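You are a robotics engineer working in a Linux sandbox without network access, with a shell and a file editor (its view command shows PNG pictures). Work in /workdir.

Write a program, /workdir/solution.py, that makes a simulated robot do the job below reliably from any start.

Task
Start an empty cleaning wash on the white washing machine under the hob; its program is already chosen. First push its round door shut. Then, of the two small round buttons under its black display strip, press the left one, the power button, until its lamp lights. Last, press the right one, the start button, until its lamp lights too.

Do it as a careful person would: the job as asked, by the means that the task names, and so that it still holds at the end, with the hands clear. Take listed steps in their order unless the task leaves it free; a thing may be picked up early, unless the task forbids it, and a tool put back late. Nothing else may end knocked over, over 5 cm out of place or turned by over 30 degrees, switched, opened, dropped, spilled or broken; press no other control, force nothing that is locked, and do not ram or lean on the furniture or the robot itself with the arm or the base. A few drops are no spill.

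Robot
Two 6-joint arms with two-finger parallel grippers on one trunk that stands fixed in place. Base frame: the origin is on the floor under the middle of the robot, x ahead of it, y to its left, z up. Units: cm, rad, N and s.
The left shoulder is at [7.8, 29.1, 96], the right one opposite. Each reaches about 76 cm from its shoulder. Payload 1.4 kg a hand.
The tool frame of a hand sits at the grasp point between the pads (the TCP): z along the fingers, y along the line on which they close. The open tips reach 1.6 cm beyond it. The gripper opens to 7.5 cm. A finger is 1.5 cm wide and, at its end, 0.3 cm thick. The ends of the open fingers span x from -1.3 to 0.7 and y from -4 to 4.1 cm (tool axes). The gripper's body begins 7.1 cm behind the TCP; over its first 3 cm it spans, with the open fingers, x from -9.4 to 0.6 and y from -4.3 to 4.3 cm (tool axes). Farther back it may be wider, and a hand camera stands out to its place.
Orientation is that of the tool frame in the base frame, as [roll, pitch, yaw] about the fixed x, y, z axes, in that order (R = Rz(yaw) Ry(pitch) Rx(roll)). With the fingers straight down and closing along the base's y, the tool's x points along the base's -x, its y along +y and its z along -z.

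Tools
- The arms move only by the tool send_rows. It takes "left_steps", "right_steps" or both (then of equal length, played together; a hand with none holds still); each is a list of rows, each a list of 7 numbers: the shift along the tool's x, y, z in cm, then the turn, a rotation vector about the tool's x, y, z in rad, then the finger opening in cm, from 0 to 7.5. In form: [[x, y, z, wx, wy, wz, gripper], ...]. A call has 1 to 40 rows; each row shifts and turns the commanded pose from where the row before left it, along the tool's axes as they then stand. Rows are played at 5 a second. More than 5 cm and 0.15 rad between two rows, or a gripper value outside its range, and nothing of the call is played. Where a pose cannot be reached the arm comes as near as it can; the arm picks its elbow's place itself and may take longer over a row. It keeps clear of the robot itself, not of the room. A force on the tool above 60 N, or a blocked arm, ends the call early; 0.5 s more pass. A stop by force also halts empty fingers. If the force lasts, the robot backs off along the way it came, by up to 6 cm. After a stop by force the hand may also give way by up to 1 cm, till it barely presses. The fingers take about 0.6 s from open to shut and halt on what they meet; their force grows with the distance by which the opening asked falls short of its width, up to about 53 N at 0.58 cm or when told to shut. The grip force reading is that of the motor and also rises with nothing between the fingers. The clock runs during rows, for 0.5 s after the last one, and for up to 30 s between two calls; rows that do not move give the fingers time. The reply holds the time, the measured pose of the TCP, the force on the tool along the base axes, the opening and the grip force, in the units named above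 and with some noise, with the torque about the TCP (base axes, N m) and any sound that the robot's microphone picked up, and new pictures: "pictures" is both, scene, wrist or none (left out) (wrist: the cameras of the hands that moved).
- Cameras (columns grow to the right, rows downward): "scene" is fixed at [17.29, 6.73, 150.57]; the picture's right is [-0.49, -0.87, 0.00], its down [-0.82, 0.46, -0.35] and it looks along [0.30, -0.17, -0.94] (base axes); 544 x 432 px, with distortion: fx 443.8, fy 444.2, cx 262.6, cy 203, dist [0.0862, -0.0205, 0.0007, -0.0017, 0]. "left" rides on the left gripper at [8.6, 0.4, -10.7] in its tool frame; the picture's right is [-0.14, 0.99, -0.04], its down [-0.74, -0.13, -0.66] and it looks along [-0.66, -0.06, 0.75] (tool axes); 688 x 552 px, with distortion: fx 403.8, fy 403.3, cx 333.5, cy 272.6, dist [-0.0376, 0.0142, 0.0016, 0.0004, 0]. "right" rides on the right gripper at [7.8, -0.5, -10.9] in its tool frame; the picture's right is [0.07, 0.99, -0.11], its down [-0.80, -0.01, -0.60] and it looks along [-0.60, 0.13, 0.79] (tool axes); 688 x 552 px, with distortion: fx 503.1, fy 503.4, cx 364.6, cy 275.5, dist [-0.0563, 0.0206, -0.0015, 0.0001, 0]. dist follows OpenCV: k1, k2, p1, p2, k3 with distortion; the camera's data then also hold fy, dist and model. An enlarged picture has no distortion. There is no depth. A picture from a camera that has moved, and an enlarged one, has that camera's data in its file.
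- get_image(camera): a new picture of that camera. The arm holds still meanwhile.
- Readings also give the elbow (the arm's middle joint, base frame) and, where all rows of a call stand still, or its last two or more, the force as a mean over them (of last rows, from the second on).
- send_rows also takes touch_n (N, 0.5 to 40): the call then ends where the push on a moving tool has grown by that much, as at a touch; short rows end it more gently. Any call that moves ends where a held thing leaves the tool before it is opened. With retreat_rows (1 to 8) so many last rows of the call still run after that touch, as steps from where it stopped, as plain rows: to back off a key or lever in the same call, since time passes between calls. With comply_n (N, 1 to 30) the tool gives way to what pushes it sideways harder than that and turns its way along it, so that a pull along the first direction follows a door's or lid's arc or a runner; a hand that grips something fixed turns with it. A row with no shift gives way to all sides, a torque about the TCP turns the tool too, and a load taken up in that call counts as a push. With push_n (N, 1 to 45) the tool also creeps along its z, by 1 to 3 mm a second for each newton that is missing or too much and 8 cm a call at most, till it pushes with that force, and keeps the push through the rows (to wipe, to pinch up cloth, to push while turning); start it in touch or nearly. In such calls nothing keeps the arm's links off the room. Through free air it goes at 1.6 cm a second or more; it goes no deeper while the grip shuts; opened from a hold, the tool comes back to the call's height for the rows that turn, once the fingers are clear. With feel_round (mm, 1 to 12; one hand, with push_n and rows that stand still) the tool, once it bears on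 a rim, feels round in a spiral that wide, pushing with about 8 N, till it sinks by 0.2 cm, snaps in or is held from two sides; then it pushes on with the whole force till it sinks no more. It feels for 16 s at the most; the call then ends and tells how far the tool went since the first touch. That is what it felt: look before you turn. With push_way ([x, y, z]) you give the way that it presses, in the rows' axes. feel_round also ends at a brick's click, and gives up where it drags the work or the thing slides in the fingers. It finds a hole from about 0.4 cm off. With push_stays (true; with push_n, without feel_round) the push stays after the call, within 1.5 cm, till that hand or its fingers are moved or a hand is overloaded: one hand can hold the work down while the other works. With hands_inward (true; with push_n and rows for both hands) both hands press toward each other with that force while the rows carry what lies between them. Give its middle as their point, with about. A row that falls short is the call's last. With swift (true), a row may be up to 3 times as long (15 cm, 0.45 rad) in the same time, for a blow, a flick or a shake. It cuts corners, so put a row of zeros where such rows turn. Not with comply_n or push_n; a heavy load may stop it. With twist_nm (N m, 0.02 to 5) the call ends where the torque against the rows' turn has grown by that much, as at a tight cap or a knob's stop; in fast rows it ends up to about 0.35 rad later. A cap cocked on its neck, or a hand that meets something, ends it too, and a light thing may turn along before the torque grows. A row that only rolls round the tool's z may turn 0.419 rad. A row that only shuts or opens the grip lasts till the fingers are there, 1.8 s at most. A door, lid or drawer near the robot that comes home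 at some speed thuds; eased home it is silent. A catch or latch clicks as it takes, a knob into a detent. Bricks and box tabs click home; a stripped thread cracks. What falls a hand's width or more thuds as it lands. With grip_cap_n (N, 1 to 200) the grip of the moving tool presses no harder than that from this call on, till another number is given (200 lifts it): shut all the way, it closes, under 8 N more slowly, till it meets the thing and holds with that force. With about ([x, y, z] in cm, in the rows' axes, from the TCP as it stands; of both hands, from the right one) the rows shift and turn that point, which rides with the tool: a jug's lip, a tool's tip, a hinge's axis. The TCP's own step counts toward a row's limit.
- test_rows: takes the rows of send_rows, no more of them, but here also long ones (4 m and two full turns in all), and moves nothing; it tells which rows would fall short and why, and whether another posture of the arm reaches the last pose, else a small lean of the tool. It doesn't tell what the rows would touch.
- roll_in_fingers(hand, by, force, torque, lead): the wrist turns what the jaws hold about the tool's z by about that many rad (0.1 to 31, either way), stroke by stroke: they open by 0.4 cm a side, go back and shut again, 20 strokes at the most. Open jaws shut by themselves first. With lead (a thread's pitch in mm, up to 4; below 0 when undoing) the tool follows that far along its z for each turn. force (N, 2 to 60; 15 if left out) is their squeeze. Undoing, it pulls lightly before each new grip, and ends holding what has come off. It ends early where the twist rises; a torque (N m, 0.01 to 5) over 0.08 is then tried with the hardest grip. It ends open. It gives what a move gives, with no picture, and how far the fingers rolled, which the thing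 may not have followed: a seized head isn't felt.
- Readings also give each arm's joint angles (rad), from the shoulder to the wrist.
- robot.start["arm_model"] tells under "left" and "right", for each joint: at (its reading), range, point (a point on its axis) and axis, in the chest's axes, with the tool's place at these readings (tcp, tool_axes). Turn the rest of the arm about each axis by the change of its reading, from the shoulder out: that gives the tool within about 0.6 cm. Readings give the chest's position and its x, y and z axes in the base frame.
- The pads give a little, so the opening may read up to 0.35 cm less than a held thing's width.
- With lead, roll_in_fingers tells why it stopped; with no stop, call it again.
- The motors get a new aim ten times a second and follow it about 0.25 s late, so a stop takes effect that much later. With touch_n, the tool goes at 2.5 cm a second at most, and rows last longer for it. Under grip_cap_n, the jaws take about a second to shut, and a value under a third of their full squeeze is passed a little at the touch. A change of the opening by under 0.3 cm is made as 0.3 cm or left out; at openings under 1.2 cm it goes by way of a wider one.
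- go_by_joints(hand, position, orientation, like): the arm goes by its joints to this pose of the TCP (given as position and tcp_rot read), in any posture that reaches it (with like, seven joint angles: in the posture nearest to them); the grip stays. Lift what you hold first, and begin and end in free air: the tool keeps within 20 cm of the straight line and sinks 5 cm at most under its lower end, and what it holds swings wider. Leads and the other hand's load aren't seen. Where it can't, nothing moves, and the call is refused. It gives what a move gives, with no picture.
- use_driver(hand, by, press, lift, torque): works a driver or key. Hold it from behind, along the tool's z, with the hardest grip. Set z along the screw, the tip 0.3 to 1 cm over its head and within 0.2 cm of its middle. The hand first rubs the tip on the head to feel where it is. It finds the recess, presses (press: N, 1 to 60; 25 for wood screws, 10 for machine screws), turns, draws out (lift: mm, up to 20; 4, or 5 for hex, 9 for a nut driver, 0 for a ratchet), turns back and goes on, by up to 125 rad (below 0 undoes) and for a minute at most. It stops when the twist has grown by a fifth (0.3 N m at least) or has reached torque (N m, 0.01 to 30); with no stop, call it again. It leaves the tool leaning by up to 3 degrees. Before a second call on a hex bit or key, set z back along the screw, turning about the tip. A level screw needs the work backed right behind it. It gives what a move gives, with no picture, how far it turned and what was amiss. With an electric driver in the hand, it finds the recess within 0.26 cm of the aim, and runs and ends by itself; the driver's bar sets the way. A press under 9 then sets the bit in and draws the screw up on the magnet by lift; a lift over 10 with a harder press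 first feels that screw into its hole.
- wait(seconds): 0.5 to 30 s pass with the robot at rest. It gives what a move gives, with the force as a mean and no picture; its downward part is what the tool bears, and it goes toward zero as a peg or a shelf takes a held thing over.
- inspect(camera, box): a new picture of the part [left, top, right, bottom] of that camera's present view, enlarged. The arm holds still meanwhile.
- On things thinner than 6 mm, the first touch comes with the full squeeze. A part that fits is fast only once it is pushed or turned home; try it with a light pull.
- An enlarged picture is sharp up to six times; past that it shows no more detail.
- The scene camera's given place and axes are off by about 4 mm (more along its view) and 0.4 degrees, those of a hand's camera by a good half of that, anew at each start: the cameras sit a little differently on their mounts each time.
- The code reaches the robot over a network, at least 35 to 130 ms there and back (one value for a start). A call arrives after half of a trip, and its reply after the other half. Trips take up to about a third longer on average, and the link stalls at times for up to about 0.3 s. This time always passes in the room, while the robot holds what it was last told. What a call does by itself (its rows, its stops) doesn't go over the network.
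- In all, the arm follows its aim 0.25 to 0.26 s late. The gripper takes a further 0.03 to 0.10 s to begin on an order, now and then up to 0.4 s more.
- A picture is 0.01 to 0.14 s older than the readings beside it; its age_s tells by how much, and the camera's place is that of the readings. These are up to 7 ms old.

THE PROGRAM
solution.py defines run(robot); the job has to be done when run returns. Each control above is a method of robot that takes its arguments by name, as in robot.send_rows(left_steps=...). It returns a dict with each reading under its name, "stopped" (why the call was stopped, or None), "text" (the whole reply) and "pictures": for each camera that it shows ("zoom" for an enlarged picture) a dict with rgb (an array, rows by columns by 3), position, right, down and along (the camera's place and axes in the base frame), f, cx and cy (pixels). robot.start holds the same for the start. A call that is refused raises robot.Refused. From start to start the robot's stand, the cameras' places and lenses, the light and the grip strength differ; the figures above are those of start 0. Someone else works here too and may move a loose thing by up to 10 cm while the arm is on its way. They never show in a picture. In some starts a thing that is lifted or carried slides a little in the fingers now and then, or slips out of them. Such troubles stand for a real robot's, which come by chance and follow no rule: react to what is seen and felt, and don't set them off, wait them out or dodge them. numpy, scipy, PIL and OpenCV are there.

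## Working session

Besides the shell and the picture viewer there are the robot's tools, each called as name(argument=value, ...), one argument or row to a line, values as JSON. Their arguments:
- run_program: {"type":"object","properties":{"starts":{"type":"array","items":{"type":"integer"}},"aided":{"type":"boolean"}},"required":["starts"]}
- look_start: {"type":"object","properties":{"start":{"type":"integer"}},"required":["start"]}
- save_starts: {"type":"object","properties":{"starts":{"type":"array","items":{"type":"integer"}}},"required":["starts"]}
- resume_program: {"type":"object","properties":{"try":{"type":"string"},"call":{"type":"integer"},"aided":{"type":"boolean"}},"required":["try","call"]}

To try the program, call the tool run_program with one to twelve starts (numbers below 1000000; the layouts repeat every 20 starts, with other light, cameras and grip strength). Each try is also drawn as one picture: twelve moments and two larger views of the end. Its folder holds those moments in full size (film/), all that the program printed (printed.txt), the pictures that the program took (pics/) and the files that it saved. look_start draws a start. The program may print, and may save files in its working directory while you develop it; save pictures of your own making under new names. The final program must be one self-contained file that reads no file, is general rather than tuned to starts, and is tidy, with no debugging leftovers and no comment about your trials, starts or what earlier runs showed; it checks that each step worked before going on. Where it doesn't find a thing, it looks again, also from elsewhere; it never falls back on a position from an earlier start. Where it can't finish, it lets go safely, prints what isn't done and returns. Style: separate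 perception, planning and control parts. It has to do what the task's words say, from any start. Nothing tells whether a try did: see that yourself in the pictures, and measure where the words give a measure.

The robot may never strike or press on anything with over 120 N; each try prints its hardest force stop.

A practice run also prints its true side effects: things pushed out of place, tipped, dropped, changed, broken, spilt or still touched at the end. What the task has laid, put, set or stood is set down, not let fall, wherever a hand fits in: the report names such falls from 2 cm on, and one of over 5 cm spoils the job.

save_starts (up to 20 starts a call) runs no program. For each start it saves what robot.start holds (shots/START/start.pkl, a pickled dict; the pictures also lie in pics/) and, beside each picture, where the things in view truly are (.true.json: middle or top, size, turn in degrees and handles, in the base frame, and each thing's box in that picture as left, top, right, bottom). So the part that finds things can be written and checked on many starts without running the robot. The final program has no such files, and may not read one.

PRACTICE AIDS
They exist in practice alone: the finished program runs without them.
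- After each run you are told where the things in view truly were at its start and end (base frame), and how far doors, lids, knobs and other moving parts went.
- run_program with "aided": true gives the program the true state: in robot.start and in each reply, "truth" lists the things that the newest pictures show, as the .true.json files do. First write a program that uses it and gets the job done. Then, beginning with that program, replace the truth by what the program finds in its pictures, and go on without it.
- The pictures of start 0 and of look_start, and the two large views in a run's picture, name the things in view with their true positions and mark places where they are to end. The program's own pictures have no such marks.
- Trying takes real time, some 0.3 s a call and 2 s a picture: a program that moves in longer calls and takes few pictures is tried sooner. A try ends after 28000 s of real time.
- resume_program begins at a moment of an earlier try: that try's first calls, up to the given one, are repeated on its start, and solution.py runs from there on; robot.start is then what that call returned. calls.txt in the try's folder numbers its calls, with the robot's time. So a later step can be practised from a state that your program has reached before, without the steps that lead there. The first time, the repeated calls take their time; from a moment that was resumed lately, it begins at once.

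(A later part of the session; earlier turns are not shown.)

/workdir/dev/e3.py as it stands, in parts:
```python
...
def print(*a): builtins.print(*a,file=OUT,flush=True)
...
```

```bash
cd /workdir && ls -la . src dev runs && cat src/1_model.py src/3_planning.py
```

```text
.:
total 56
drwxr-xr-x  8 agent agent  4096 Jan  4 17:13 .
drwxr-xr-x 22 root  root   4096 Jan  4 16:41 ..
drwxr-xr-x  2 agent agent  4096 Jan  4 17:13 dev
drwxr-xr-x  2 agent agent  4096 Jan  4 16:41 pics
drwxr-xr-x 14 agent agent  4096 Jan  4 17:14 runs
drwxr-xr-x 42 agent agent  4096 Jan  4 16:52 shots
-rw-r--r--  1 agent agent 22711 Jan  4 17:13 solution.py
drwxr-xr-x  2 agent agent  4096 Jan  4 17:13 src
drwxr-xr-x  3 agent agent  4096 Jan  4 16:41 start0

dev:
total 18252
drwxr-xr-x 2 agent agent    4096 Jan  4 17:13 .
drwxr-xr-x 8 agent agent    4096 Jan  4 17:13 ..
-rw-r--r-- 1 agent agent    3638 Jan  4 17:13 aided_job.py
-rw-r--r-- 1 agent agent    5380 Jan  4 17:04 base.py
-rw-r--r-- 1 agent agent     948 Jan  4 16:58 cam.py
-rw-r--r-- 1 agent agent    1586 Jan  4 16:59 doorv.py
-rw-r--r-- 1 agent agent     996 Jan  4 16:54 e1.py
-rw-r--r-- 1 agent agent    1627 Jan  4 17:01 e2.py
-rw-r--r-- 1 agent agent    1375 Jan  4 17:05 e3.py
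-rw-r--r-- 1 agent agent     738 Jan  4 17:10 e4.py
-rw-r--r-- 1 agent agent 2306513 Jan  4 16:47 m_left0.png
-rw-r--r-- 1 agent agent 2310279 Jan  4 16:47 m_left1.png
-rw-r--r-- 1 agent agent 2480039 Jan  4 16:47 m_right0.png
-rw-r--r-- 1 agent agent 2525863 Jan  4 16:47 m_right1.png
-rw-r--r-- 1 agent agent 2454688 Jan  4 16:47 m_scene0.png
-rw-r--r-- 1 agent agent 2600965 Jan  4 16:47 m_scene1.png
-rw-r--r-- 1 agent agent     519 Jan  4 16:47 mont.py
-rw-r--r-- 1 agent agent    1728 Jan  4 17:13 plans.py
-rw-r--r-- 1 agent agent     668 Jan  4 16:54 reach.py
-rw-r--r-- 1 agent agent     946 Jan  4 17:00 reach2.py
-rw-r--r-- 1 agent agent     358 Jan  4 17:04 reach3.py
-rw-r--r-- 1 agent agent    1820 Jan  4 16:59 rect.py
-rw-r--r-- 1 agent agent 3909499 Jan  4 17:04 s.png
-rw-r--r-- 1 agent agent     821 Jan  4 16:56 sheet.py
-rw-r--r-- 1 agent agent     843 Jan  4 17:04 stiff.py
-rw-r--r-- 1 agent agent    1047 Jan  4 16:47 truth.py

runs:
total 56
drwxr-xr-x 14 agent agent 4096 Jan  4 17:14 .
drwxr-xr-x  8 agent agent 4096 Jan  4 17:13 ..
drwxr-xr-x  3 agent agent 4096 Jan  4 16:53 003_start2
drwxr-xr-x  4 agent agent 4096 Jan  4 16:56 004_start2
drwxr-xr-x  4 agent agent 4096 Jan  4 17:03 005_start0
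drwxr-xr-x  4 agent agent 4096 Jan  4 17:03 005_start20
drwxr-xr-x  4 agent agent 4096 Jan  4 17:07 006_start0
drwxr-xr-x  4 agent agent 4096 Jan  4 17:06 006_start18
drwxr-xr-x  4 agent agent 4096 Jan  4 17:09 007_start0
drwxr-xr-x  4 agent agent 4096 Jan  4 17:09 007_start18
drwxr-xr-x  4 agent agent 4096 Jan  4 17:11 008_start18
drwxr-xr-x  4 agent agent 4096 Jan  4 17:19 009_start0
drwxr-xr-x  4 agent agent 4096 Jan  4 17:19 009_start18
drwxr-xr-x  4 agent agent 4096 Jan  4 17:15 009_start2

src:
total 32
drwxr-xr-x 2 agent agent  4096 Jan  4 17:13 .
drwxr-xr-x 8 agent agent  4096 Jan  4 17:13 ..
-rw-r--r-- 1 agent agent  3269 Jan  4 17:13 1_model.py
-rw-r--r-- 1 agent agent 11053 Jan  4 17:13 3_planning.py
-rw-r--r-- 1 agent agent  4751 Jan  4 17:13 4_control.py
"""Start a wash: push the washing machine's door shut, then press Power, then Start.

Perception fits a drawing of the machine's front to the edges in the pictures.
Planning picks the arm and the slant of the hand with which the soft joints can push.
Control moves an arm and presses with it. The job, at the end, checks step by step.
Units are cm, rad and N.
"""
from dataclasses import dataclass, replace
from itertools import product

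import cv2
import numpy as np
from scipy.ndimage import map_coordinates
from scipy.spatial.transform import Rotation

deg = np.radians


class Trouble(Exception):
    """A step of the job could not be done."""


def rotation(vector):
    return Rotation.from_rotvec(vector).as_matrix()


def rotation_vector(matrix):
    return Rotation.from_matrix(matrix).as_rotvec()


def length(vector):
    return np.linalg.norm(vector, axis=-1)


def unit(vector):
    return vector / np.maximum(length(vector), 1e-9)[..., None]


def across(vector, direction):
    """The part of a vector at right angles to a unit direction."""
    return vector - np.sum(vector * direction, axis=-1, keepdims=True) * direction


def bearing(vector):
    return np.arctan2(vector[..., 1], vector[..., 0])


# ======================================================================================
# The appliance
# ======================================================================================
# Its own axes: x into the machine, y to the left, z up, from the foot of the power button.

STRIP = (2.5, -12.5, 5.1, 2.0)          # display strip: left, right, top, bottom
BUTTONS = {"power": 0.0, "start": -10.5}
BUTTON_HEIGHT = 0.45
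DIAL = ([-1.5, 15.5, 1.6], [1.5, 2.7, 2.7])     # middle, half size
HINGE = np.array([-1.3, 38.6, -31.85])
DOOR_MIDDLE = 23.1                      # from the hinge
DOOR_RADIUS = 23.0
DOOR_FACE = 3.0                         # outer face of the white ring, from the hinge's plane
HANDLE = ([-5.0, -21.3, 0.0], [2.5, 1.2, 6.0])  # middle, half size, in the door's axes
RING_MIDDLE = 19.0                      # radius at which the ring is pushed
CATCH_ANGLE = deg(2.5)                  # the door meets its catch here


@dataclass(frozen=True)
class Washer:
    """Where the machine stands in the base frame, and how far its door is open."""
    origin: np.ndarray
    yaw: float
    door: float = 0.0
    scale: float = 1.0

    @property
    def axes(self):
        return rotation([0, 0, self.yaw])

    def to_base(self, points):
        return self.origin + self.scale * np.asarray(points) @ self.axes.T

    def to_own(self, points):
        return (points - self.origin) @ self.axes / self.scale

    def door_axes(self):
        return rotation([0, 0, self.yaw - self.door])

    def door_to_base(self, points):
        """Door points are given from the door's middle, in the axes of the shut door."""
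        from_hinge = np.asarray(points) - [0, DOOR_MIDDLE, 0]
        return self.to_base(HINGE) + self.scale * from_hinge @ self.door_axes().T

    def to_door(self, points):
        from_hinge = (points - self.to_base(HINGE)) @ self.door_axes() / self.scale
        return from_hinge + [0, DOOR_MIDDLE, 0]

    def strip_middle(self):
        return self.to_base([0, np.mean(STRIP[:2]), np.mean(STRIP[2:])])


# ======================================================================================
# Planning
# ======================================================================================
# A pose is the place of the shut fingers' tip together with the tool's axes.

FINGERTIP = np.array([-0.8, 0.0, 1.6])                              # in the tool frame
JOINT_STIFFNESS = np.array([8e3, 8e3, 8e3, 8e3, 1e3, 1e3, 1e3])     # N cm / rad
HAND_SPHERES = np.array([[-8.4, -3.5, -8.1, 1], [-8.4, 3.5, -8.1, 1],   # x, y, z, radius
                         [-0.4, -3.5, -8.1, 1], [-0.4, 3.5, -8.1, 1],
                         [-4.4, 0.0, -13.0, 6], [8.5, 0.0, -11.5, 3]])
LINK_RADIUS = 4.0
SHOULDER_PLATE = ([4, 0, 85], [11, 43, 3])                          # middle, half size
FRICTION_ANGLE = deg(12)    # a push may lean this far from the normal without slipping
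STAND_OFF = 6.0             # the tip waits this far in front of what it will push
MAX_GIVE = 22.0             # an arm that trails its command much farther counts as blocked


def tool_axes(azimuth, dip):
    """Fingers toward that azimuth and that far below level, with the camera underneath."""
    azimuth, dip = np.broadcast_arrays(azimuth, dip)
    z = np.stack([np.cos(azimuth) * np.cos(dip), np.sin(azimuth) * np.cos(dip), -np.sin(dip)], -1)
    y = np.stack([-np.sin(azimuth), np.cos(azimuth), 0 * azimuth], -1)
    return np.stack([np.cross(y, z), y, z], -1)


class Kinematics:
    """One arm's geometry. All methods work on stacks of postures or poses."""

    def __init__(self, start, side):
        model = start["arm_model"][side]
        chest, chest_axes = np.array(start["chest position"]), np.array(start["chest axes"])
        self.side = side
        self.home = np.array(model["at"])
        self.low, self.high = np.array(model["range"]).T
        self.points = chest + np.array(model["point"]) @ chest_axes
        self.directions = np.array(model["axis"]) @ chest_axes
        self.tool = Rotation.from_matrix((model["tool_axes"] @ chest_axes).T).as_matrix()
        self.tip = chest + model["tcp"] @ chest_axes + self.tool @ FINGERTIP
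        self.shoulder = self.points[1]

    def forward(self, joints):
        """Tip, tool axes, and a point on and the direction of each joint's axis."""
        turn, shift = np.tile(np.eye(3), (len(joints), 1, 1)), np.zeros((len(joints), 3))
        points, directions = [], []
        for point, direction, angle in zip(self.points, self.directions, (joints - self.home).T):
            points.append(turn @ point + shift)
            directions.append(turn @ direction)
            turn = turn @ rotation(np.outer(angle, direction))
            shift = points[-1] - turn @ point
        return turn @ self.tip + shift, turn @ self.tool, np.stack(points, 1), np.stack(directions, 1)

    def poses(self, joints):
        return list(zip(*self.forward(joints)[:2]))

    def inverse(self, tips, tools):
        """Postures for the poses, and whether each one reaches its pose."""
        joints = np.tile(self.home, (len(tips), 1))
        for _ in range(30):
            tip, tool, points, directions = self.forward(joints)
            error = np.hstack([tips - tip, 20 * rotation_vector(tools @ tool.mT)])
            jacobian = np.dstack([np.cross(directions, tip[:, None] - points), 20 * directions]).mT
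            damped = jacobian @ jacobian.mT + np.eye(6)
            step = (jacobian.mT @ np.linalg.solve(damped, error[..., None]))[..., 0]
            step /= np.maximum(1, np.abs(step).max(1, keepdims=True) / 0.35)
            joints = np.clip(joints + step, self.low, self.high)
        return joints, length(error) < 0.1

    def slack(self, joints):
        """Angle left before a joint's end, a straight elbow or a folded wrist."""
        _, _, points, _ = self.forward(joints)
        to_ends = np.minimum(joints - self.low, self.high - joints)
        to_ends[:, 5] -= 0.12
        upper_arm, forearm = unit(points[:, 3] - points[:, 1]), unit(points[:, 4] - points[:, 3])
        bend = np.arccos(np.clip(np.sum(upper_arm * forearm, 1), -1, 1))
        return np.minimum(to_ends[:, self.high > self.low].min(1), bend - 0.2)

    def pushing(self, joints, normal, force):
        """The command that makes the soft joints push with that force from these postures.

        The push leans toward the hand's own line as far as friction allows, to spare the wrist.
        """
        tip, _, points, directions = self.forward(joints)
        hand = unit(tip - points[:, 5])
        sideways = across(hand, normal)
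        lean = np.minimum(np.arcsin(length(sideways)), FRICTION_ANGLE)
        push = np.reshape(force, (-1, 1)) * (normal + np.tan(lean)[:, None] * unit(sideways))
        torque = np.sum(np.cross(directions, tip[:, None] - points) * push[:, None], 2)
        return joints + torque / JOINT_STIFFNESS


def gap_to_box(points, middle, half_size):
    return length(np.maximum(np.abs(points - middle) - half_size, 0))


def gap_to_room(washer, points):
    """Distance to the robot's shoulder plate, the kitchen's fronts, the dial and the door."""
    plate = gap_to_box(points, *SHOULDER_PLATE)
    if washer is None:
        return plate
    own, door = washer.to_own(points), washer.to_door(points)
    disc = np.hypot(np.maximum(length(door[..., 1:]) - DOOR_RADIUS, 0),
                    np.maximum(np.abs(door[..., 0]) - DOOR_FACE, 0))
    return np.min([plate, -own[..., 0], gap_to_box(own, *DIAL), disc, gap_to_box(door, *HANDLE)], 0)


def clearance(kinematics, washer, joints):
    """Room around the arm and the hand's body, and room around the fingertip."""
    tip, tool, points, _ = kinematics.forward(joints)
    spheres = tip[:, None] + (HAND_SPHERES[:, :3] - FINGERTIP) @ tool.mT
    hand = gap_to_room(washer, spheres) - HAND_SPHERES[:, 3]
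    links = gap_to_room(washer, points[:, 3:6]) - LINK_RADIUS
    return np.minimum(hand.min(1), links.min(1)), gap_to_room(washer, tip)


def plan_routes(kinematics, washer, start, goal):
    """A few ways through free air from one posture to another, the best first.

    They differ in which joints move early and which late.
    """
    timing = np.array(list(product((1, 0.5, 2), repeat=5)))[:, [0, 1, 1, 2, 3, 4, 4]]
    routes = start + (goal - start) * np.linspace(0, 1, 15)[:, None] ** timing[:, None]
    postures = routes.reshape(-1, 7)
    room = np.minimum(*clearance(kinematics, washer, postures)).reshape(routes.shape[:2])
    tips = kinematics.forward(postures)[0].reshape(len(routes), -1, 3)
    cost = length(np.diff(tips, axis=1)).sum(1) + np.sum(np.maximum(7 - room, 0) ** 2, 1)
    free = room.min(1) > min(3.0, room[0, 0] - 0.5, room[0, -1] - 0.5)
    return [kinematics.poses(routes[i, 1:]) for i in np.argsort(cost) if free[i]][:9:3]


@dataclass
class Track:
    """Places on a surface that the tip is to push in turn, and the force needed at the last."""
    points: np.ndarray
    normals: np.ndarray
    force: float


@dataclass
class Push:
    """How one arm follows a track: first posture in front of it, last the hardest command."""
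    side: str
    track: Track
    postures: np.ndarray
    cost: float


def door_tracks(washer, angles, handle_force):
    """Tracks of spots on the door's white ring, between its handle and its top."""
    doors = [replace(washer, door=angle) for angle in angles]
    normals = np.array([door.door_axes()[:, 0] for door in doors])
    tracks = []
    for above_handle in deg([32, 40, 50, 60, 72]):
        spot = [-DOOR_FACE, -RING_MIDDLE * np.cos(above_handle), RING_MIDDLE * np.sin(above_handle)]
        leverage = (DOOR_MIDDLE + RING_MIDDLE) / (DOOR_MIDDLE - spot[1])
        points = np.array([door.door_to_base(spot) for door in doors])
        tracks.append(Track(points, normals, handle_force * leverage))
    return tracks


def button_track(washer, name):
    """From the button's face to a little behind the panel, as a reserve of reach."""
    points = washer.to_base([[depth, BUTTONS[name], 0] for depth in (-BUTTON_HEIGHT, 0.7)])
    return Track(points, np.tile(washer.axes[:, 0], (2, 1)), 20.0)


def plan_pushes(kinematics, washer, track):
    """All the slants of the hand with which this arm can follow the track and push."""
    points = np.vstack([track.points[0] - STAND_OFF * track.normals[0], track.points])
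    normals = np.vstack([track.normals[0], track.normals])
    ease, dip = np.array(list(product(np.linspace(0, 0.6, 7), deg(np.arange(5, 41, 5))))).T
    facing, outward = bearing(normals), bearing(points - kinematics.shoulder)
    tools = tool_axes(facing + ease[:, None] * (outward - facing), dip[:, None])
    joints, reached = kinematics.inverse(np.tile(points, (len(dip), 1)), tools.reshape(-1, 3, 3))

    def worst(values):
        return values.reshape(len(dip), -1).min(1)

    postures = joints.reshape(len(dip), -1, 7)
    hardest = kinematics.pushing(postures[:, -1], normals[-1], track.force)
    room = worst(clearance(kinematics, replace(washer, door=0.0), joints)[0])
    room = np.minimum(room, clearance(kinematics, washer, postures[:, 1])[0])
    slack = np.minimum(worst(kinematics.slack(joints)), kinematics.slack(hardest))
    slant = np.arccos(worst(np.sum(tools[..., 2] * normals, -1)))
    give = length(kinematics.forward(hardest)[0] - points[-1])
    wrist_bend = length((hardest - postures[:, -1])[:, 4:])
    cost = (2 * wrist_bend + give / 25 + slant + track.force / 50
            + 5 * np.maximum(0.2 - slack, 0) + 0.3 * np.maximum(3 - room, 0))
    usable = worst(reached) & (slack > 0.03) & (room > 1.2) & (give < MAX_GIVE)
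    return [Push(kinematics.side, track, np.vstack([postures[i], hardest[i]]), cost[i])
            for i in np.flatnonzero(usable)]


def mirrored(side, x, y, z, azimuth, dip):
    """A pose given for the left hand (angles in degrees), for either hand."""
    sign = 1 if side == "left" else -1
    return np.array([x, sign * y, z], float), tool_axes(sign * deg(azimuth), deg(dip))


def rest_pose(side):
    """Drawn back above the robot's own shoulder plate."""
    return mirrored(side, 30, 26, 105, -10, 72)


def search_poses():
    """Hands close to the robot, with the cameras looking out at the height of a control panel."""
    looks = [("left", -50, 42), ("left", -20, 42), ("right", -20, 50), ("left", -80, 42),
             ("left", -45, 55), ("right", -50, 45), ("right", 10, 55), ("left", 10, 45)]
    return [(side, mirrored(side, 33, 16, 97, azimuth, dip)) for side, azimuth, dip in looks]


def survey_pose(side, washer, variant):
    """A pose close to the robot from which the strip and the door show beside the fingers."""
    shift, lift = ((0, 0), (-6, -4), (6, 3))[variant % 3]
    tip = np.array([32, 17 + shift, 96 + lift] if side == "left" else [29, -12 - shift, 98 + lift])
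    camera = tip
    for _ in range(4):
        sight = unit(washer.strip_middle() - camera)
        tool = tool_axes(bearing(sight) + deg(20), min(deg(44) - np.arcsin(sight[2]), deg(85)))
        camera = tip + tool @ (HAND_SPHERES[-1, :3] - FINGERTIP)
    return tip, tool
```

```bash
cd /workdir && cat src/4_control.py dev/aided_job.py
```

```text
# ======================================================================================
# Control
# ======================================================================================

class Arm:
    """Moves one arm with its fingers shut, and keeps track of the pose that it was told."""

    def __init__(self, robot, side):
        self.robot, self.side = robot, side
        self.kinematics = Kinematics(robot.start, side)
        self.reading = robot.start
        self.aim = self.pose
        self.clicked = False

    @property
    def pose(self):
        tool = Rotation.from_euler("xyz", self.reading[f"{self.side}_tcp_rot"]).as_matrix()
        return self.reading[f"{self.side}_position"] + tool @ FINGERTIP, tool

    @property
    def tip(self):
        return self.pose[0]

    @property
    def joints(self):
        return np.array(self.reading[f"{self.side}_joint angles"])

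    def _rows(self, poses, step, turn):
        rows = []
        for (tip, tool), (next_tip, next_tool) in zip([self.aim] + poses, poses):
            shift = next_tip - tip - (next_tool - tool) @ FINGERTIP
            twist = rotation_vector(tool.T @ next_tool)
            count = int(max(length(shift) / step, length(twist) / turn)) + 1
            for i in range(count):
                along_tool = shift @ tool @ rotation(twist * i / count)
                rows.append([*(np.r_[along_tool, twist] / count).tolist(), 0.0])
        return rows

    def can_follow(self, poses):
        reply = self.robot.test_rows(**{f"{self.side}_steps": self._rows(poses, 50.0, 1.0)})
        return "would fall short" not in reply["text"]

    def follow(self, poses, step, settle=0):
        """Go through the poses, so many cm a row. A move that is cut short is Trouble."""
        rows = self._rows(poses, step, 0.1) + [[0.0] * 7] * settle
        for first in range(0, len(rows), 40):
            self.reading = self.robot.send_rows(**{f"{self.side}_steps": rows[first:first + 40]})
            self.clicked |= "click" in str(self.reading.get("heard"))
            if self.reading["stopped"] or "out of reach" in self.reading["text"]:
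                self.aim = self.pose
                raise Trouble(self.reading["stopped"] or f"the {self.side} hand fell short")
        self.aim = poses[-1]

    def find_route(self, washer, goal, then=()):
        """A free route to that posture after which the poses in `then` are in reach too."""
        for route in plan_routes(self.kinematics, washer, self.joints, goal):
            if self.can_follow(route + list(then)):
                return route
        return None

    def go_to(self, washer, pose):
        """Go to a pose through free air; False if no way leads there."""
        if length(pose[0] - self.aim[0]) < 0.2 and np.allclose(pose[1], self.aim[1], atol=0.02):
            return True
        goal, reached = self.kinematics.inverse(pose[0][None], pose[1][None])
        route = self.find_route(washer, goal[0]) if reached[0] else None
        if route:
            self.follow(route, step=3.5, settle=2)
        return bool(route)

    def shift(self, by, step=0.6):
        self.follow([(self.aim[0] + by, self.aim[1])], step, settle=1)

    def close_in(self, point, normal, gap):
        """Bring the tip to that gap in front of a point, making up for the joints' lag."""
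        self.shift(point - gap * normal - self.tip)

    def touch(self, point, normal, beyond):
        """Creep toward a point until a click, or until the tip stays behind its command."""
        free_lag = (self.aim[0] - self.tip) @ normal
        while not self.clicked and (self.aim[0] - self.tip) @ normal < free_lag + 0.5:
            if (self.tip - point) @ normal > beyond:
                raise Trouble("the fingertip met nothing")
            correction = np.clip(0.5 * across(point - self.tip, normal), -0.15, 0.15)
            self.shift(0.3 * normal + correction)

    def bear_down(self, normal, forces):
        """Push harder and harder until a click, a slip or the end of the arm's range."""
        first_touch = self.tip
        for force in forces:
            if self.clicked or length(across(self.tip - first_touch, normal)) > 2.0:
                return
            command = self.kinematics.poses(self.kinematics.pushing(self.joints[None], normal, force))
            if length(command[0][0] - self.tip) > MAX_GIVE or not self.can_follow(command):
                return
            self.follow(command, step=0.7, settle=2)

    def back_off(self, normal, waiting_pose):
        """Take the load off the joints, leave the surface squarely and return to that pose."""
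        tip, tool = self.pose
        self.follow([(tip, tool), (tip - 2.0 * normal, tool), waiting_pose], step=1.0, settle=2)


import pickle
LOG=[]; TAG=['']; OUT=open('out.txt','w')
np.set_printoptions(precision=2,suppress=True,linewidth=200)
def note(*a): print(*a,file=OUT,flush=True)
def tr(r): return {t['name']:t for t in r['truth']}
class Spy:
    def __init__(s,r): s.r=r; s.start=r.start; s.Refused=r.Refused; LOG.append(('start',r.start)); s.T=tr(r.start)
    def washer(s):
        T=s.T;P=np.array(tr(s.start)['washing machine power button']['centre']);piv=np.array(T['washing machine door']['pivot']);S=np.array(tr(s.start)['washing machine start button']['centre'])
        yaw=bearing(piv-S)-np.arctan2(49.1,-1.05)
        return Washer(P+rotation([0,0,yaw])[:,0]*0.25,yaw,deg(T['washing machine door']['now']))
    def __getattr__(s,n):
        def f(**kw):
            r=getattr(s.r,n)(**kw); s.T.update(tr(r))
            if n!='test_rows': LOG.append((TAG[0],r))
            elif 'fall short' in r['text']: note('   test:',r['text'][:200])
            if n=='send_rows':
                h='left' if 'left_steps' in kw else 'right'; W=s.washer(); R=Rotation.from_euler('xyz',r[h+'_tcp_rot']).as_matrix()
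                note(TAG[0],h,r['time'],W.to_own(r[h+'_position']+R@FINGERTIP),'F',(r.get(h+'_mean force',r[h+'_force'])@W.axes).round(),r.get('heard',''),r['stopped'] or '',[s.T['washing machine '+x]['now'] for x in ('door','power button','start button')])
            return r
        return f
def run(robot):
    robot=Spy(robot)
    try: job(robot)
    finally: pickle.dump(LOG,open('log.pkl','wb'))
def job(robot):
    arms={s:Arm(robot,s) for s in ('right','left')}
    def pic(c,t): TAG[0]=t; robot.get_image(camera=c)
    def rest():
        for s,a in arms.items(): assert a.go_to(robot.washer(),rest_pose(s))
    def survey():
        for s,a in arms.items(): assert a.go_to(robot.washer(),survey_pose(s,robot.washer(),0)); pic(s,'survey')
        rest(); pic('scene','survey')
    def take(tracks):
        W=robot.washer()
        P=sorted((p for a in arms.values() for t in tracks for p in plan_pushes(a.kinematics,W,t)),key=lambda p:p.cost)
        for p in P[:20]:
            a=arms[p.side]; route=a.find_route(W,p.postures[0],a.kinematics.poses(p.postures[1:]))
            if route:
                o=[b for b in arms.values() if b is not a][0]; o.go_to(W,rest_pose(o.side))
                note('PLAN',p.side,p.cost,p.postures[-2],p.postures[-1],p.track.force); a.follow(route,3.0,2); return a,p
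        raise Trouble('no plan')
    for s,a in arms.items(): a.follow([rest_pose(s)],3.0)
    s,pose=search_poses()[0]; assert arms[s].go_to(None,pose); pic(s,'search')
    survey()
    W=robot.washer(); TAG[0]='swing'
    a,p=take(door_tracks(W,np.linspace(W.door,deg(5),6),8)); poses=a.kinematics.poses(p.postures[1:-1])
    a.follow(poses,1.0); a.shift(-STAND_OFF*p.track.normals[-1],1.5); rest(); survey()
    W=robot.washer(); TAG[0]='latch'
    a,p=take(door_tracks(W,[W.door,CATCH_ANGLE,-deg(2)],42)); wait=a.aim; pic(a.side,'latch'); n=p.track.normals[1]; pt=p.track.points[1]
    a.close_in(p.track.points[0],n,2.0); a.close_in(pt,n,1.0); a.clicked=False; a.touch(pt,n,4); TAG[0]='bear'; a.bear_down(n,np.arange(4,50,4)); a.back_off(n,wait); pic(a.side,'latched'); rest(); survey()
    for name in BUTTONS:
        W=robot.washer(); TAG[0]=name
        a,p=take([button_track(W,name)]); wait=a.aim; n=p.track.normals[0]; pt=p.track.points[0]; pic(a.side,name+'_far')
        a.close_in(pt,n,3.0); a.close_in(pt,n,1.5); pic(a.side,name+'_near'); a.clicked=False
        a.touch(pt,n,2); TAG[0]='bear'; a.bear_down(n,np.arange(3,20,3)); pic(a.side,name+'_held'); a.back_off(n,wait); pic(a.side,name+'_after')
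    rest()
```

```bash
cd /workdir && cat runs/009_start18/out.txt | cut -c1-260; ls runs/009_start18
```

```text
 right 1.8 [ -7.19 -14.94  28.92] F [-0. -3. -4.]   [30.0, -0.0, -0.0]
 left 4.1 [-48.21  17.15  28.9 ] F [-1.  1. -1.]   [30.0, -0.0, -0.0]
 left 8.0 [-38.64  13.46  21.15] F [1. 3. 2.]   [30.0, -0.0, -0.0]
search right 12.4 [-18.9   -7.41  22.26] F [ 1. -4. -2.]   [30.0, -0.0, -0.0]
survey left 16.4 [-40.04  13.12  20.07] F [-4. -1. -3.]   [30.0, -0.0, -0.0]
survey right 20.7 [ -7.24 -14.8   29.03] F [1. 3. 2.]   [30.0, -0.0, -0.0]
survey left 24.8 [-48.2   16.98  28.8 ] F [ 1.  0. -1.]   [30.0, -0.0, -0.0]
PLAN left 0.8084278104971813 [ 0.66  1.57  0.    1.46 -1.19  1.25 -0.09] [ 0.68  1.54  0.    1.43 -1.24  1.24 -0.09] 11.625288953578831
swing left 32.8 [-23.56  18.13 -13.58] F [-2. -1.  4.]   [30.0, -0.0, -0.0]
swing left 37.5 [ -6.5   10.2  -13.06] F [-5.  1.  5.]   [3.9, -0.0, -0.0]
swing left 39.1 [-13.17  10.23 -14.6 ] F [ 3.  0. -4.]   [3.9, -0.0, -0.0]
swing left 45.6 [-48.08  16.85  28.7 ] F [ 1. -1. -2.]   [3.9, -0.0, -0.0]
swing right 49.9 [-18.86  -7.21  22.18] F [ 1. -2. -2.]   [3.9, -0.0, -0.0]
survey left 53.9 [-39.96  13.26  20.42] F [0. 0. 2.]   [3.9, -0.0, -0.0]
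survey right 58.2 [ -7.28 -15.05  29.17] F [0. 3. 3.]   [3.9, -0.0, -0.0]
survey left 62.3 [-48.03  16.91  28.85] F [ 1. -1. -3.]   [3.9, -0.0, -0.0]
PLAN right 3.4491224285800093 [ 0.59  1.71  0.    1.91 -1.45  2.49  0.5 ] [ 0.4   1.7   0.    1.88 -1.43  2.89  0.44] 45.0922879080658
latch right 70.6 [-12.89   0.33 -21.7 ] F [0. 1. 2.]   [3.9, -0.0, -0.0]
latch right 72.8 [ -9.13  -0.11 -21.56] F [-2. -0.  2.]   [3.9, -0.0, -0.0]
latch right 74.4 [ -7.15  -0.34 -21.73] F [-2.  1.  3.]   [2.6, -0.0, -0.0]
latch right 75.4 [ -7.06  -0.33 -21.77] F [-4. -0.  2.]   [2.5, -0.0, -0.0]
latch right 76.4 [ -6.99  -0.27 -21.85] F [-5.  1.  3.]   [2.5, -0.0, -0.0]
latch right 77.3 [ -6.91  -0.2  -21.94] F [-6. -0.  3.]   [2.4, -0.0, -0.0]
bear right 78.6 [ -6.9   -0.22 -21.94] F [-4.  0.  1.]   [2.4, -0.0, -0.0]
bear right 80.2 [ -6.76  -0.38 -22.01] F [-6.  1.  0.]   [2.3, -0.0, -0.0]
bear right 81.8 [ -6.55  -0.52 -22.06] F [-10.   1.  -0.]   [2.1, -0.0, -0.0]
bear right 83.5 [ -6.32  -0.62 -22.12] F [-14.   1.   2.]   [1.9, -0.0, -0.0]
bear right 85.1 [ -6.06  -0.73 -22.19] F [-18.   0.   2.]   [1.7, -0.0, -0.0]
bear right 86.7 [ -5.31  -1.05 -22.31] F [-18.   1.   2.] click  [0.6, -0.0, -0.0]
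bear right 91.1 [-12.72  -0.46 -22.4 ] F [ 2. -0. -3.]   [-0.0, -0.0, -0.0]
latched right 98.5 [ -7.37 -14.96  28.7 ] F [-1.  1. -2.]   [-0.0, -0.0, -0.0]
latched right 102.7 [-19.12  -7.34  22.22] F [ 1. -3. -1.]   [-0.0, -0.0, -0.0]
survey left 106.7 [-39.86  13.25  20.48] F [-1.  0.  2.]   [-0.0, -0.0, -0.0]
survey right 111.1 [ -7.49 -14.82  29.06] F [0. 3. 2.]   [-0.0, -0.0, -0.0]
survey left 115.2 [-48.14  17.02  28.74] F [ 1. -0. -2.]   [-0.0, -0.0, -0.0]
PLAN left 0.8790359947293842 [ 0.92  1.26  0.    1.48 -0.99  1.58  0.  ] [ 0.92  1.24  0.    1.43 -1.05  1.58  0.  ] 20.0
power left 121.6 [-6.31  0.13  0.18] F [-3.  0.  3.]   [-0.0, -0.0, -0.0]
power_far left 123.5 [-3.5  -0.02  0.53] F [-4.  0.  3.]   [-0.0, -0.0, -0.0]
power_far left 124.8 [-1.96 -0.02  0.07] F [-4.  0.  3.]   [-0.0, -0.0, -0.0]
power_near left 125.9 [-1.6  -0.01  0.  ] F [-5.  0.  3.]   [-0.0, -0.0, -0.0]
power_near left 126.8 [-1.3  -0.01  0.02] F [-4.  0.  4.]   [-0.0, -0.0, -0.0]
power_near left 127.8 [-1.04 -0.03 -0.04] F [-3.  1.  4.]   [-0.0, -0.0, -0.0]
power_near left 128.8 [-0.69 -0.01  0.02] F [-4. -0.  4.]   [-0.0, -0.0, -0.0]
power_near left 129.8 [-0.5  -0.01 -0.02] F [-4.  1.  3.]   [-0.0, -0.0, -0.0]
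power_near left 130.7 [-0.23  0.   -0.16] F [-4. -0.  3.]   [-0.0, -0.0, -0.0]
power_near left 131.7 [-0.05  0.02 -0.22] F [-6.  0.  3.]   [-0.0, 0.01, -0.0]
power_near left 132.7 [-0.02 -0.03 -0.23] F [-14.   0.   6.]   [-0.0, 0.01, -0.0]
power_near left 133.6 [ 0.    0.01 -0.27] F [-24.   0.  12.]   [-0.0, 0.01, -0.0]
bear left 135.1 [ 0.01  0.09 -0.16] F [-3. -0.  0.]   [-0.0, 0.01, -0.0]
bear left 136.3 [ 0.02  0.1  -0.14] F [-5. -0.  1.]   [-0.0, 0.01, -0.0]
bear left 137.7 [ 0.02  0.2  -0.1 ] F [-8.  0.  1.]   [-0.0, 0.01, -0.0]
bear left 139.0 [ 0.03  0.19 -0.07] F [-10.   0.   1.]   [-0.0, 0.01, -0.0]
bear left 140.2 [ 0.05  0.24 -0.05] F [-14.  -0.   3.]   [-0.0, 0.01, -0.0]
bear left 141.6 [ 0.05  0.28 -0.05] F [-14.  -0.   2.]   [-0.0, 0.01, -0.0]
power_held left 145.3 [-6.7   0.13 -1.06] F [ 4. -0. -5.]   [-0.0, -0.0, -0.0]
PLAN left 0.9500860601586889 [ 1.09  1.28  0.    1.41 -0.95  1.64  0.01] [ 1.07  1.27  0.    1.37 -1.01  1.67  0.01] 20.0
start left 149.3 [ -6.77 -10.36  -0.55] F [-3.  1.  0.]   [-0.0, -0.0, -0.0]
start_far left 151.4 [ -3.01 -10.81   1.33] F [-6.  2.  5.]   [-0.0, -0.0, -0.0]
start_far left 152.7 [ -1.95 -10.48   0.05] F [-4.  0.  2.]   [-0.0, -0.0, -0.0]
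start_near left 153.8 [ -1.61 -10.44   0.02] F [-5.  0.  3.]   [-0.0, -0.0, -0.0]
start_near left 154.8 [ -1.4  -10.43  -0.03] F [-5.  0.  4.]   [-0.0, -0.0, -0.0]
start_near left 155.7 [ -1.05 -10.5   -0.07] F [-5.  1.  3.]   [-0.0, -0.0, -0.0]
start_near left 156.7 [ -0.71 -10.49   0.03] F [ 0. -0. -0.]   [-0.0, -0.0, -0.0]
start_near left 157.7 [ -0.39 -10.55  -0.05] F [-4.  0.  3.]   [-0.0, -0.0, -0.0]
start_near left 158.6 [ -0.18 -10.56  -0.07] F [-4.  0.  3.]   [-0.0, -0.0, -0.0]
start_near left 159.6 [  0.03 -10.58  -0.27] F [-7.  1.  4.]   [-0.0, -0.0, 0.01]
start_near left 160.6 [  0.05 -10.58  -0.27] F [-13.   1.   6.]   [-0.0, -0.0, 0.01]
start_near left 161.6 [  0.07 -10.57  -0.27] F [-19.   2.   8.]   [-0.0, -0.0, 0.01]
bear left 163.0 [  0.09 -10.54  -0.2 ] F [-5.  0.  1.]   [-0.0, -0.0, 0.01]
bear left 164.4 [  0.11 -10.51  -0.17] F [-9.  1.  1.]   [-0.0, -0.0, 0.01]
bear left 165.8 [  0.1  -10.47  -0.15] F [-10.   1.   3.]   [-0.0, -0.0, 0.01]
bear left 167.3 [  0.12 -10.43  -0.12] F [-12.   0.   2.]   [-0.0, -0.0, 0.01]
bear left 168.7 [  0.12 -10.4   -0.11] F [-16.   0.   4.]   [-0.0, -0.0, 0.01]
bear left 170.1 [  0.14 -10.37  -0.08] F [-16.   0.   2.]   [-0.0, -0.0, 0.01]
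start_held left 173.8 [ -6.6  -10.17  -1.06] F [ 4. -0. -5.]   [-0.0, -0.0, -0.0]
start_after left 180.9 [-48.19  17.06  28.9 ] F [ 0. -2. -4.]   [-0.0, -0.0, -0.0]
calls.txt
film
film.png
log.pkl
out.txt
pics
printed.txt
solution.py
```

```bash
cd /workdir && cat dev/sheet.py dev/cam.py dev/truth.py dev/plans.py; python3 - <<'E'
import pickle
for r in ('009_start0','009_start18','009_start2'):
    L=pickle.load(open(f'runs/{r}/log.pkl','rb'))
    k=0
    out=[]
    for t,x in L:
        for c in x.get('pictures',{}): out.append(f'{k}:{t}/{c}'); k+=1
    print(r,out)
E
```

```text
import pickle,cv2,numpy as np,sys
def pics(run):
    L=pickle.load(open(f'{run}/log.pkl','rb')); return [(t,c,p,r) for t,r in L for c,p in (r.get('pictures') or {}).items()]
def sheet(ims,name,cols=4,w=480):
    h=int(w*0.8); o=[]
    for t,im in ims:
        im=cv2.resize(np.ascontiguousarray(im),(w,h),interpolation=cv2.INTER_AREA); cv2.putText(im,str(t),(5,20),0,0.6,(0,255,255),2); o.append(im)
    while len(o)%cols: o.append(o[0]*0)
    cv2.imwrite(name,np.vstack([np.hstack(o[i:i+cols]) for i in range(0,len(o),cols)]))
if __name__=='__main__':
    P=pics(sys.argv[1]); a=int(sys.argv[2]) if len(sys.argv)>2 else 0; b=int(sys.argv[3]) if len(sys.argv)>3 else 99
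    sheet([(f'{i} {t} {c}',p['rgb'][::-1,::-1,::-1] if c!='scene' else p['rgb'][:,:,::-1]) for i,(t,c,p,r) in enumerate(P)][a:b],'/workdir/dev/s.png')
import sys; sys.path.insert(0,'/workdir/dev')
from base import *; from truth import truth; from sheet import *
import json
from scipy.optimize import least_squares
class Cam:
    def __init__(s,p):
        s.p=np.array(p['position'],float); s.R=Rot.from_matrix(np.c_[p['right'],p['down'],p['along']]).as_matrix()
        s.K=np.array([[p['f'],0,p['cx']],[0,p.get('fy',p['f']),p['cy']],[0,0,1.]]); s.d=np.array(p.get('dist',np.zeros(5)),float); s.rgb=p['rgb']
    def proj(s,X):
        X=np.asarray(X,float); c=(X.reshape(-1,3)-s.p)@s.R
        x,y=c[:,0]/c[:,2],c[:,1]/c[:,2]; r=x*x+y*y; k1,k2,p1,p2,k3=s.d; g=1+r*(k1+r*(k2+r*k3))
        return np.c_[s.K[0,0]*(x*g+2*p1*x*y+p2*(r+2*x*x))+s.K[0,2],s.K[1,1]*(y*g+p1*(r+2*y*y)+2*p2*x*y)+s.K[1,2]].reshape(X.shape[:-1]+(2,))
    def ray(s,px):
        n=cv2.undistortPoints(np.array(px,float).reshape(-1,1,2),s.K,s.d)[:,0]; v=np.c_[n,np.ones(len(n))]@s.R.T; return v/np.linalg.norm(v,axis=1)[:,None]
import pickle,json,numpy as np,sys,glob,os
def truth(i):
    T={}
    for c in ['scene','left','right']:
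        for t in json.load(open(f'/workdir/shots/{i}/pics/000_{c}.true.json'))['things']: T.setdefault(t['name'],t)
    return T
if __name__=='__main__':
  for i in sorted(int(x) for x in os.listdir('/workdir/shots')):
    s=pickle.load(open(f'shots/{i}/start.pkl','rb'))
    T=truth(i)
    d=T['washing machine door'];p=T['washing machine power button'];st=T['washing machine start button'];di=T['washing machine program dial']
    P=np.array(p['centre']);S=np.array(st['centre'])
    u=(P-S)/np.linalg.norm(P-S); n=np.array(p['axis']); n/=np.linalg.norm(n); u=np.array([-n[1],n[0],0])
    f=lambda x:np.round([(np.array(x)-P)@n,(np.array(x)-P)@u,x[2]-P[2]],1).tolist()
    print(i,'P',p['centre'],'yaw %.0f'%np.degrees(np.arctan2(n[1],n[0])),'door',d['now'],'piv',d['pivot'],f(d['pivot']),'S',f(S),'dial',f(di['pivot']),di['now'],'h',d['handles'][0], 'L',s['left_position'],'R',s['right_position'],'cam',s['pictures']['scene']['position'])
import sys,pickle,time; sys.path.insert(0,'/workdir/dev')
from truth import truth
exec(open('/workdir/src/1_model.py').read()+open('/workdir/src/3_planning.py').read())
np.set_printoptions(precision=2,suppress=True,linewidth=200)
def washer(T):
    P=np.array(T['washing machine power button']['centre']);piv=np.array(T['washing machine door']['pivot']);S=np.array(T['washing machine start button']['centre'])
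    yaw=bearing(piv-S)-np.arctan2(49.1,-1.05)
    return Washer(P+rotation([0,0,yaw])[:,0]*0.25,yaw,deg(T['washing machine door']['now']))
if __name__=='__main__':
  for i in range(20):
    st=pickle.load(open(f'/workdir/shots/{i}/start.pkl','rb')); W=washer(truth(i)); K={s:Kinematics(st,s) for s in ('left','right')}; o=[]
    W5=replace(W,door=deg(5));W0=replace(W,door=0.)
    for nm,w,tracks in [('swing',W,door_tracks(W,np.linspace(W.door,deg(5),6),8)),('latch',W5,door_tracks(W,[deg(5),CATCH_ANGLE,-deg(2)],42)),('pw',W0,[button_track(W,'power')]),('st',W0,[button_track(W,'start')])]:
        o.append('|'+nm)
        for s,k in K.items():
            P=sorted((p for t in tracks for p in plan_pushes(k,w,t)),key=lambda p:p.cost)
            if not P: o.append(s[0]+':-'); continue
            p=P[0]; z=k.forward(p.postures[-2:-1])[1][0][:,2]; q0=k.inverse(*[x[None] for x in rest_pose(s)])[0][0]
            o.append('%s:%.2f(az%.0f dn%.0f F%.0f r%d)'%(s[0],p.cost,np.degrees(bearing(z)-W.yaw),-np.degrees(np.arcsin(z[2])),p.track.force,len(list(plan_routes(k,w,q0,p.postures[0])))))
    ok=[k.inverse(*[np.array(x,float)[None] for x in survey_pose(s,W,v)])[1][0]*1 for s,k in K.items() for v in range(3)]
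    print(i,*o,np.array(ok))
  print([K[s].inverse(p[0][None],p[1][None]) for s,p in search_poses()])
009_start0 ['0:start/scene', '1:start/right', '2:start/left', '3:search/left', '4:survey/right', '5:survey/left', '6:survey/scene', '7:survey/right', '8:survey/left', '9:survey/scene', '10:latch/right', '11:latched/right', '12:survey/right', '13:survey/left', '14:survey/scene', '15:power_far/left', '16:power_near/left', '17:power_held/left', '18:power_after/left', '19:start_far/left', '20:start_near/left', '21:start_held/left', '22:start_after/left']
009_start18 ['0:start/scene', '1:start/right', '2:start/left', '3:search/left', '4:survey/right', '5:survey/left', '6:survey/scene', '7:survey/right', '8:survey/left', '9:survey/scene', '10:latch/right', '11:latched/right', '12:survey/right', '13:survey/left', '14:survey/scene', '15:power_far/left', '16:power_near/left', '17:power_held/left', '18:power_after/left', '19:start_far/left', '20:start_near/left', '21:start_held/left', '22:start_after/left']
009_start2 ['0:start/scene', '1:start/right', '2:start/left', '3:search/left', '4:survey/right', '5:survey/left', '6:survey/scene']
```

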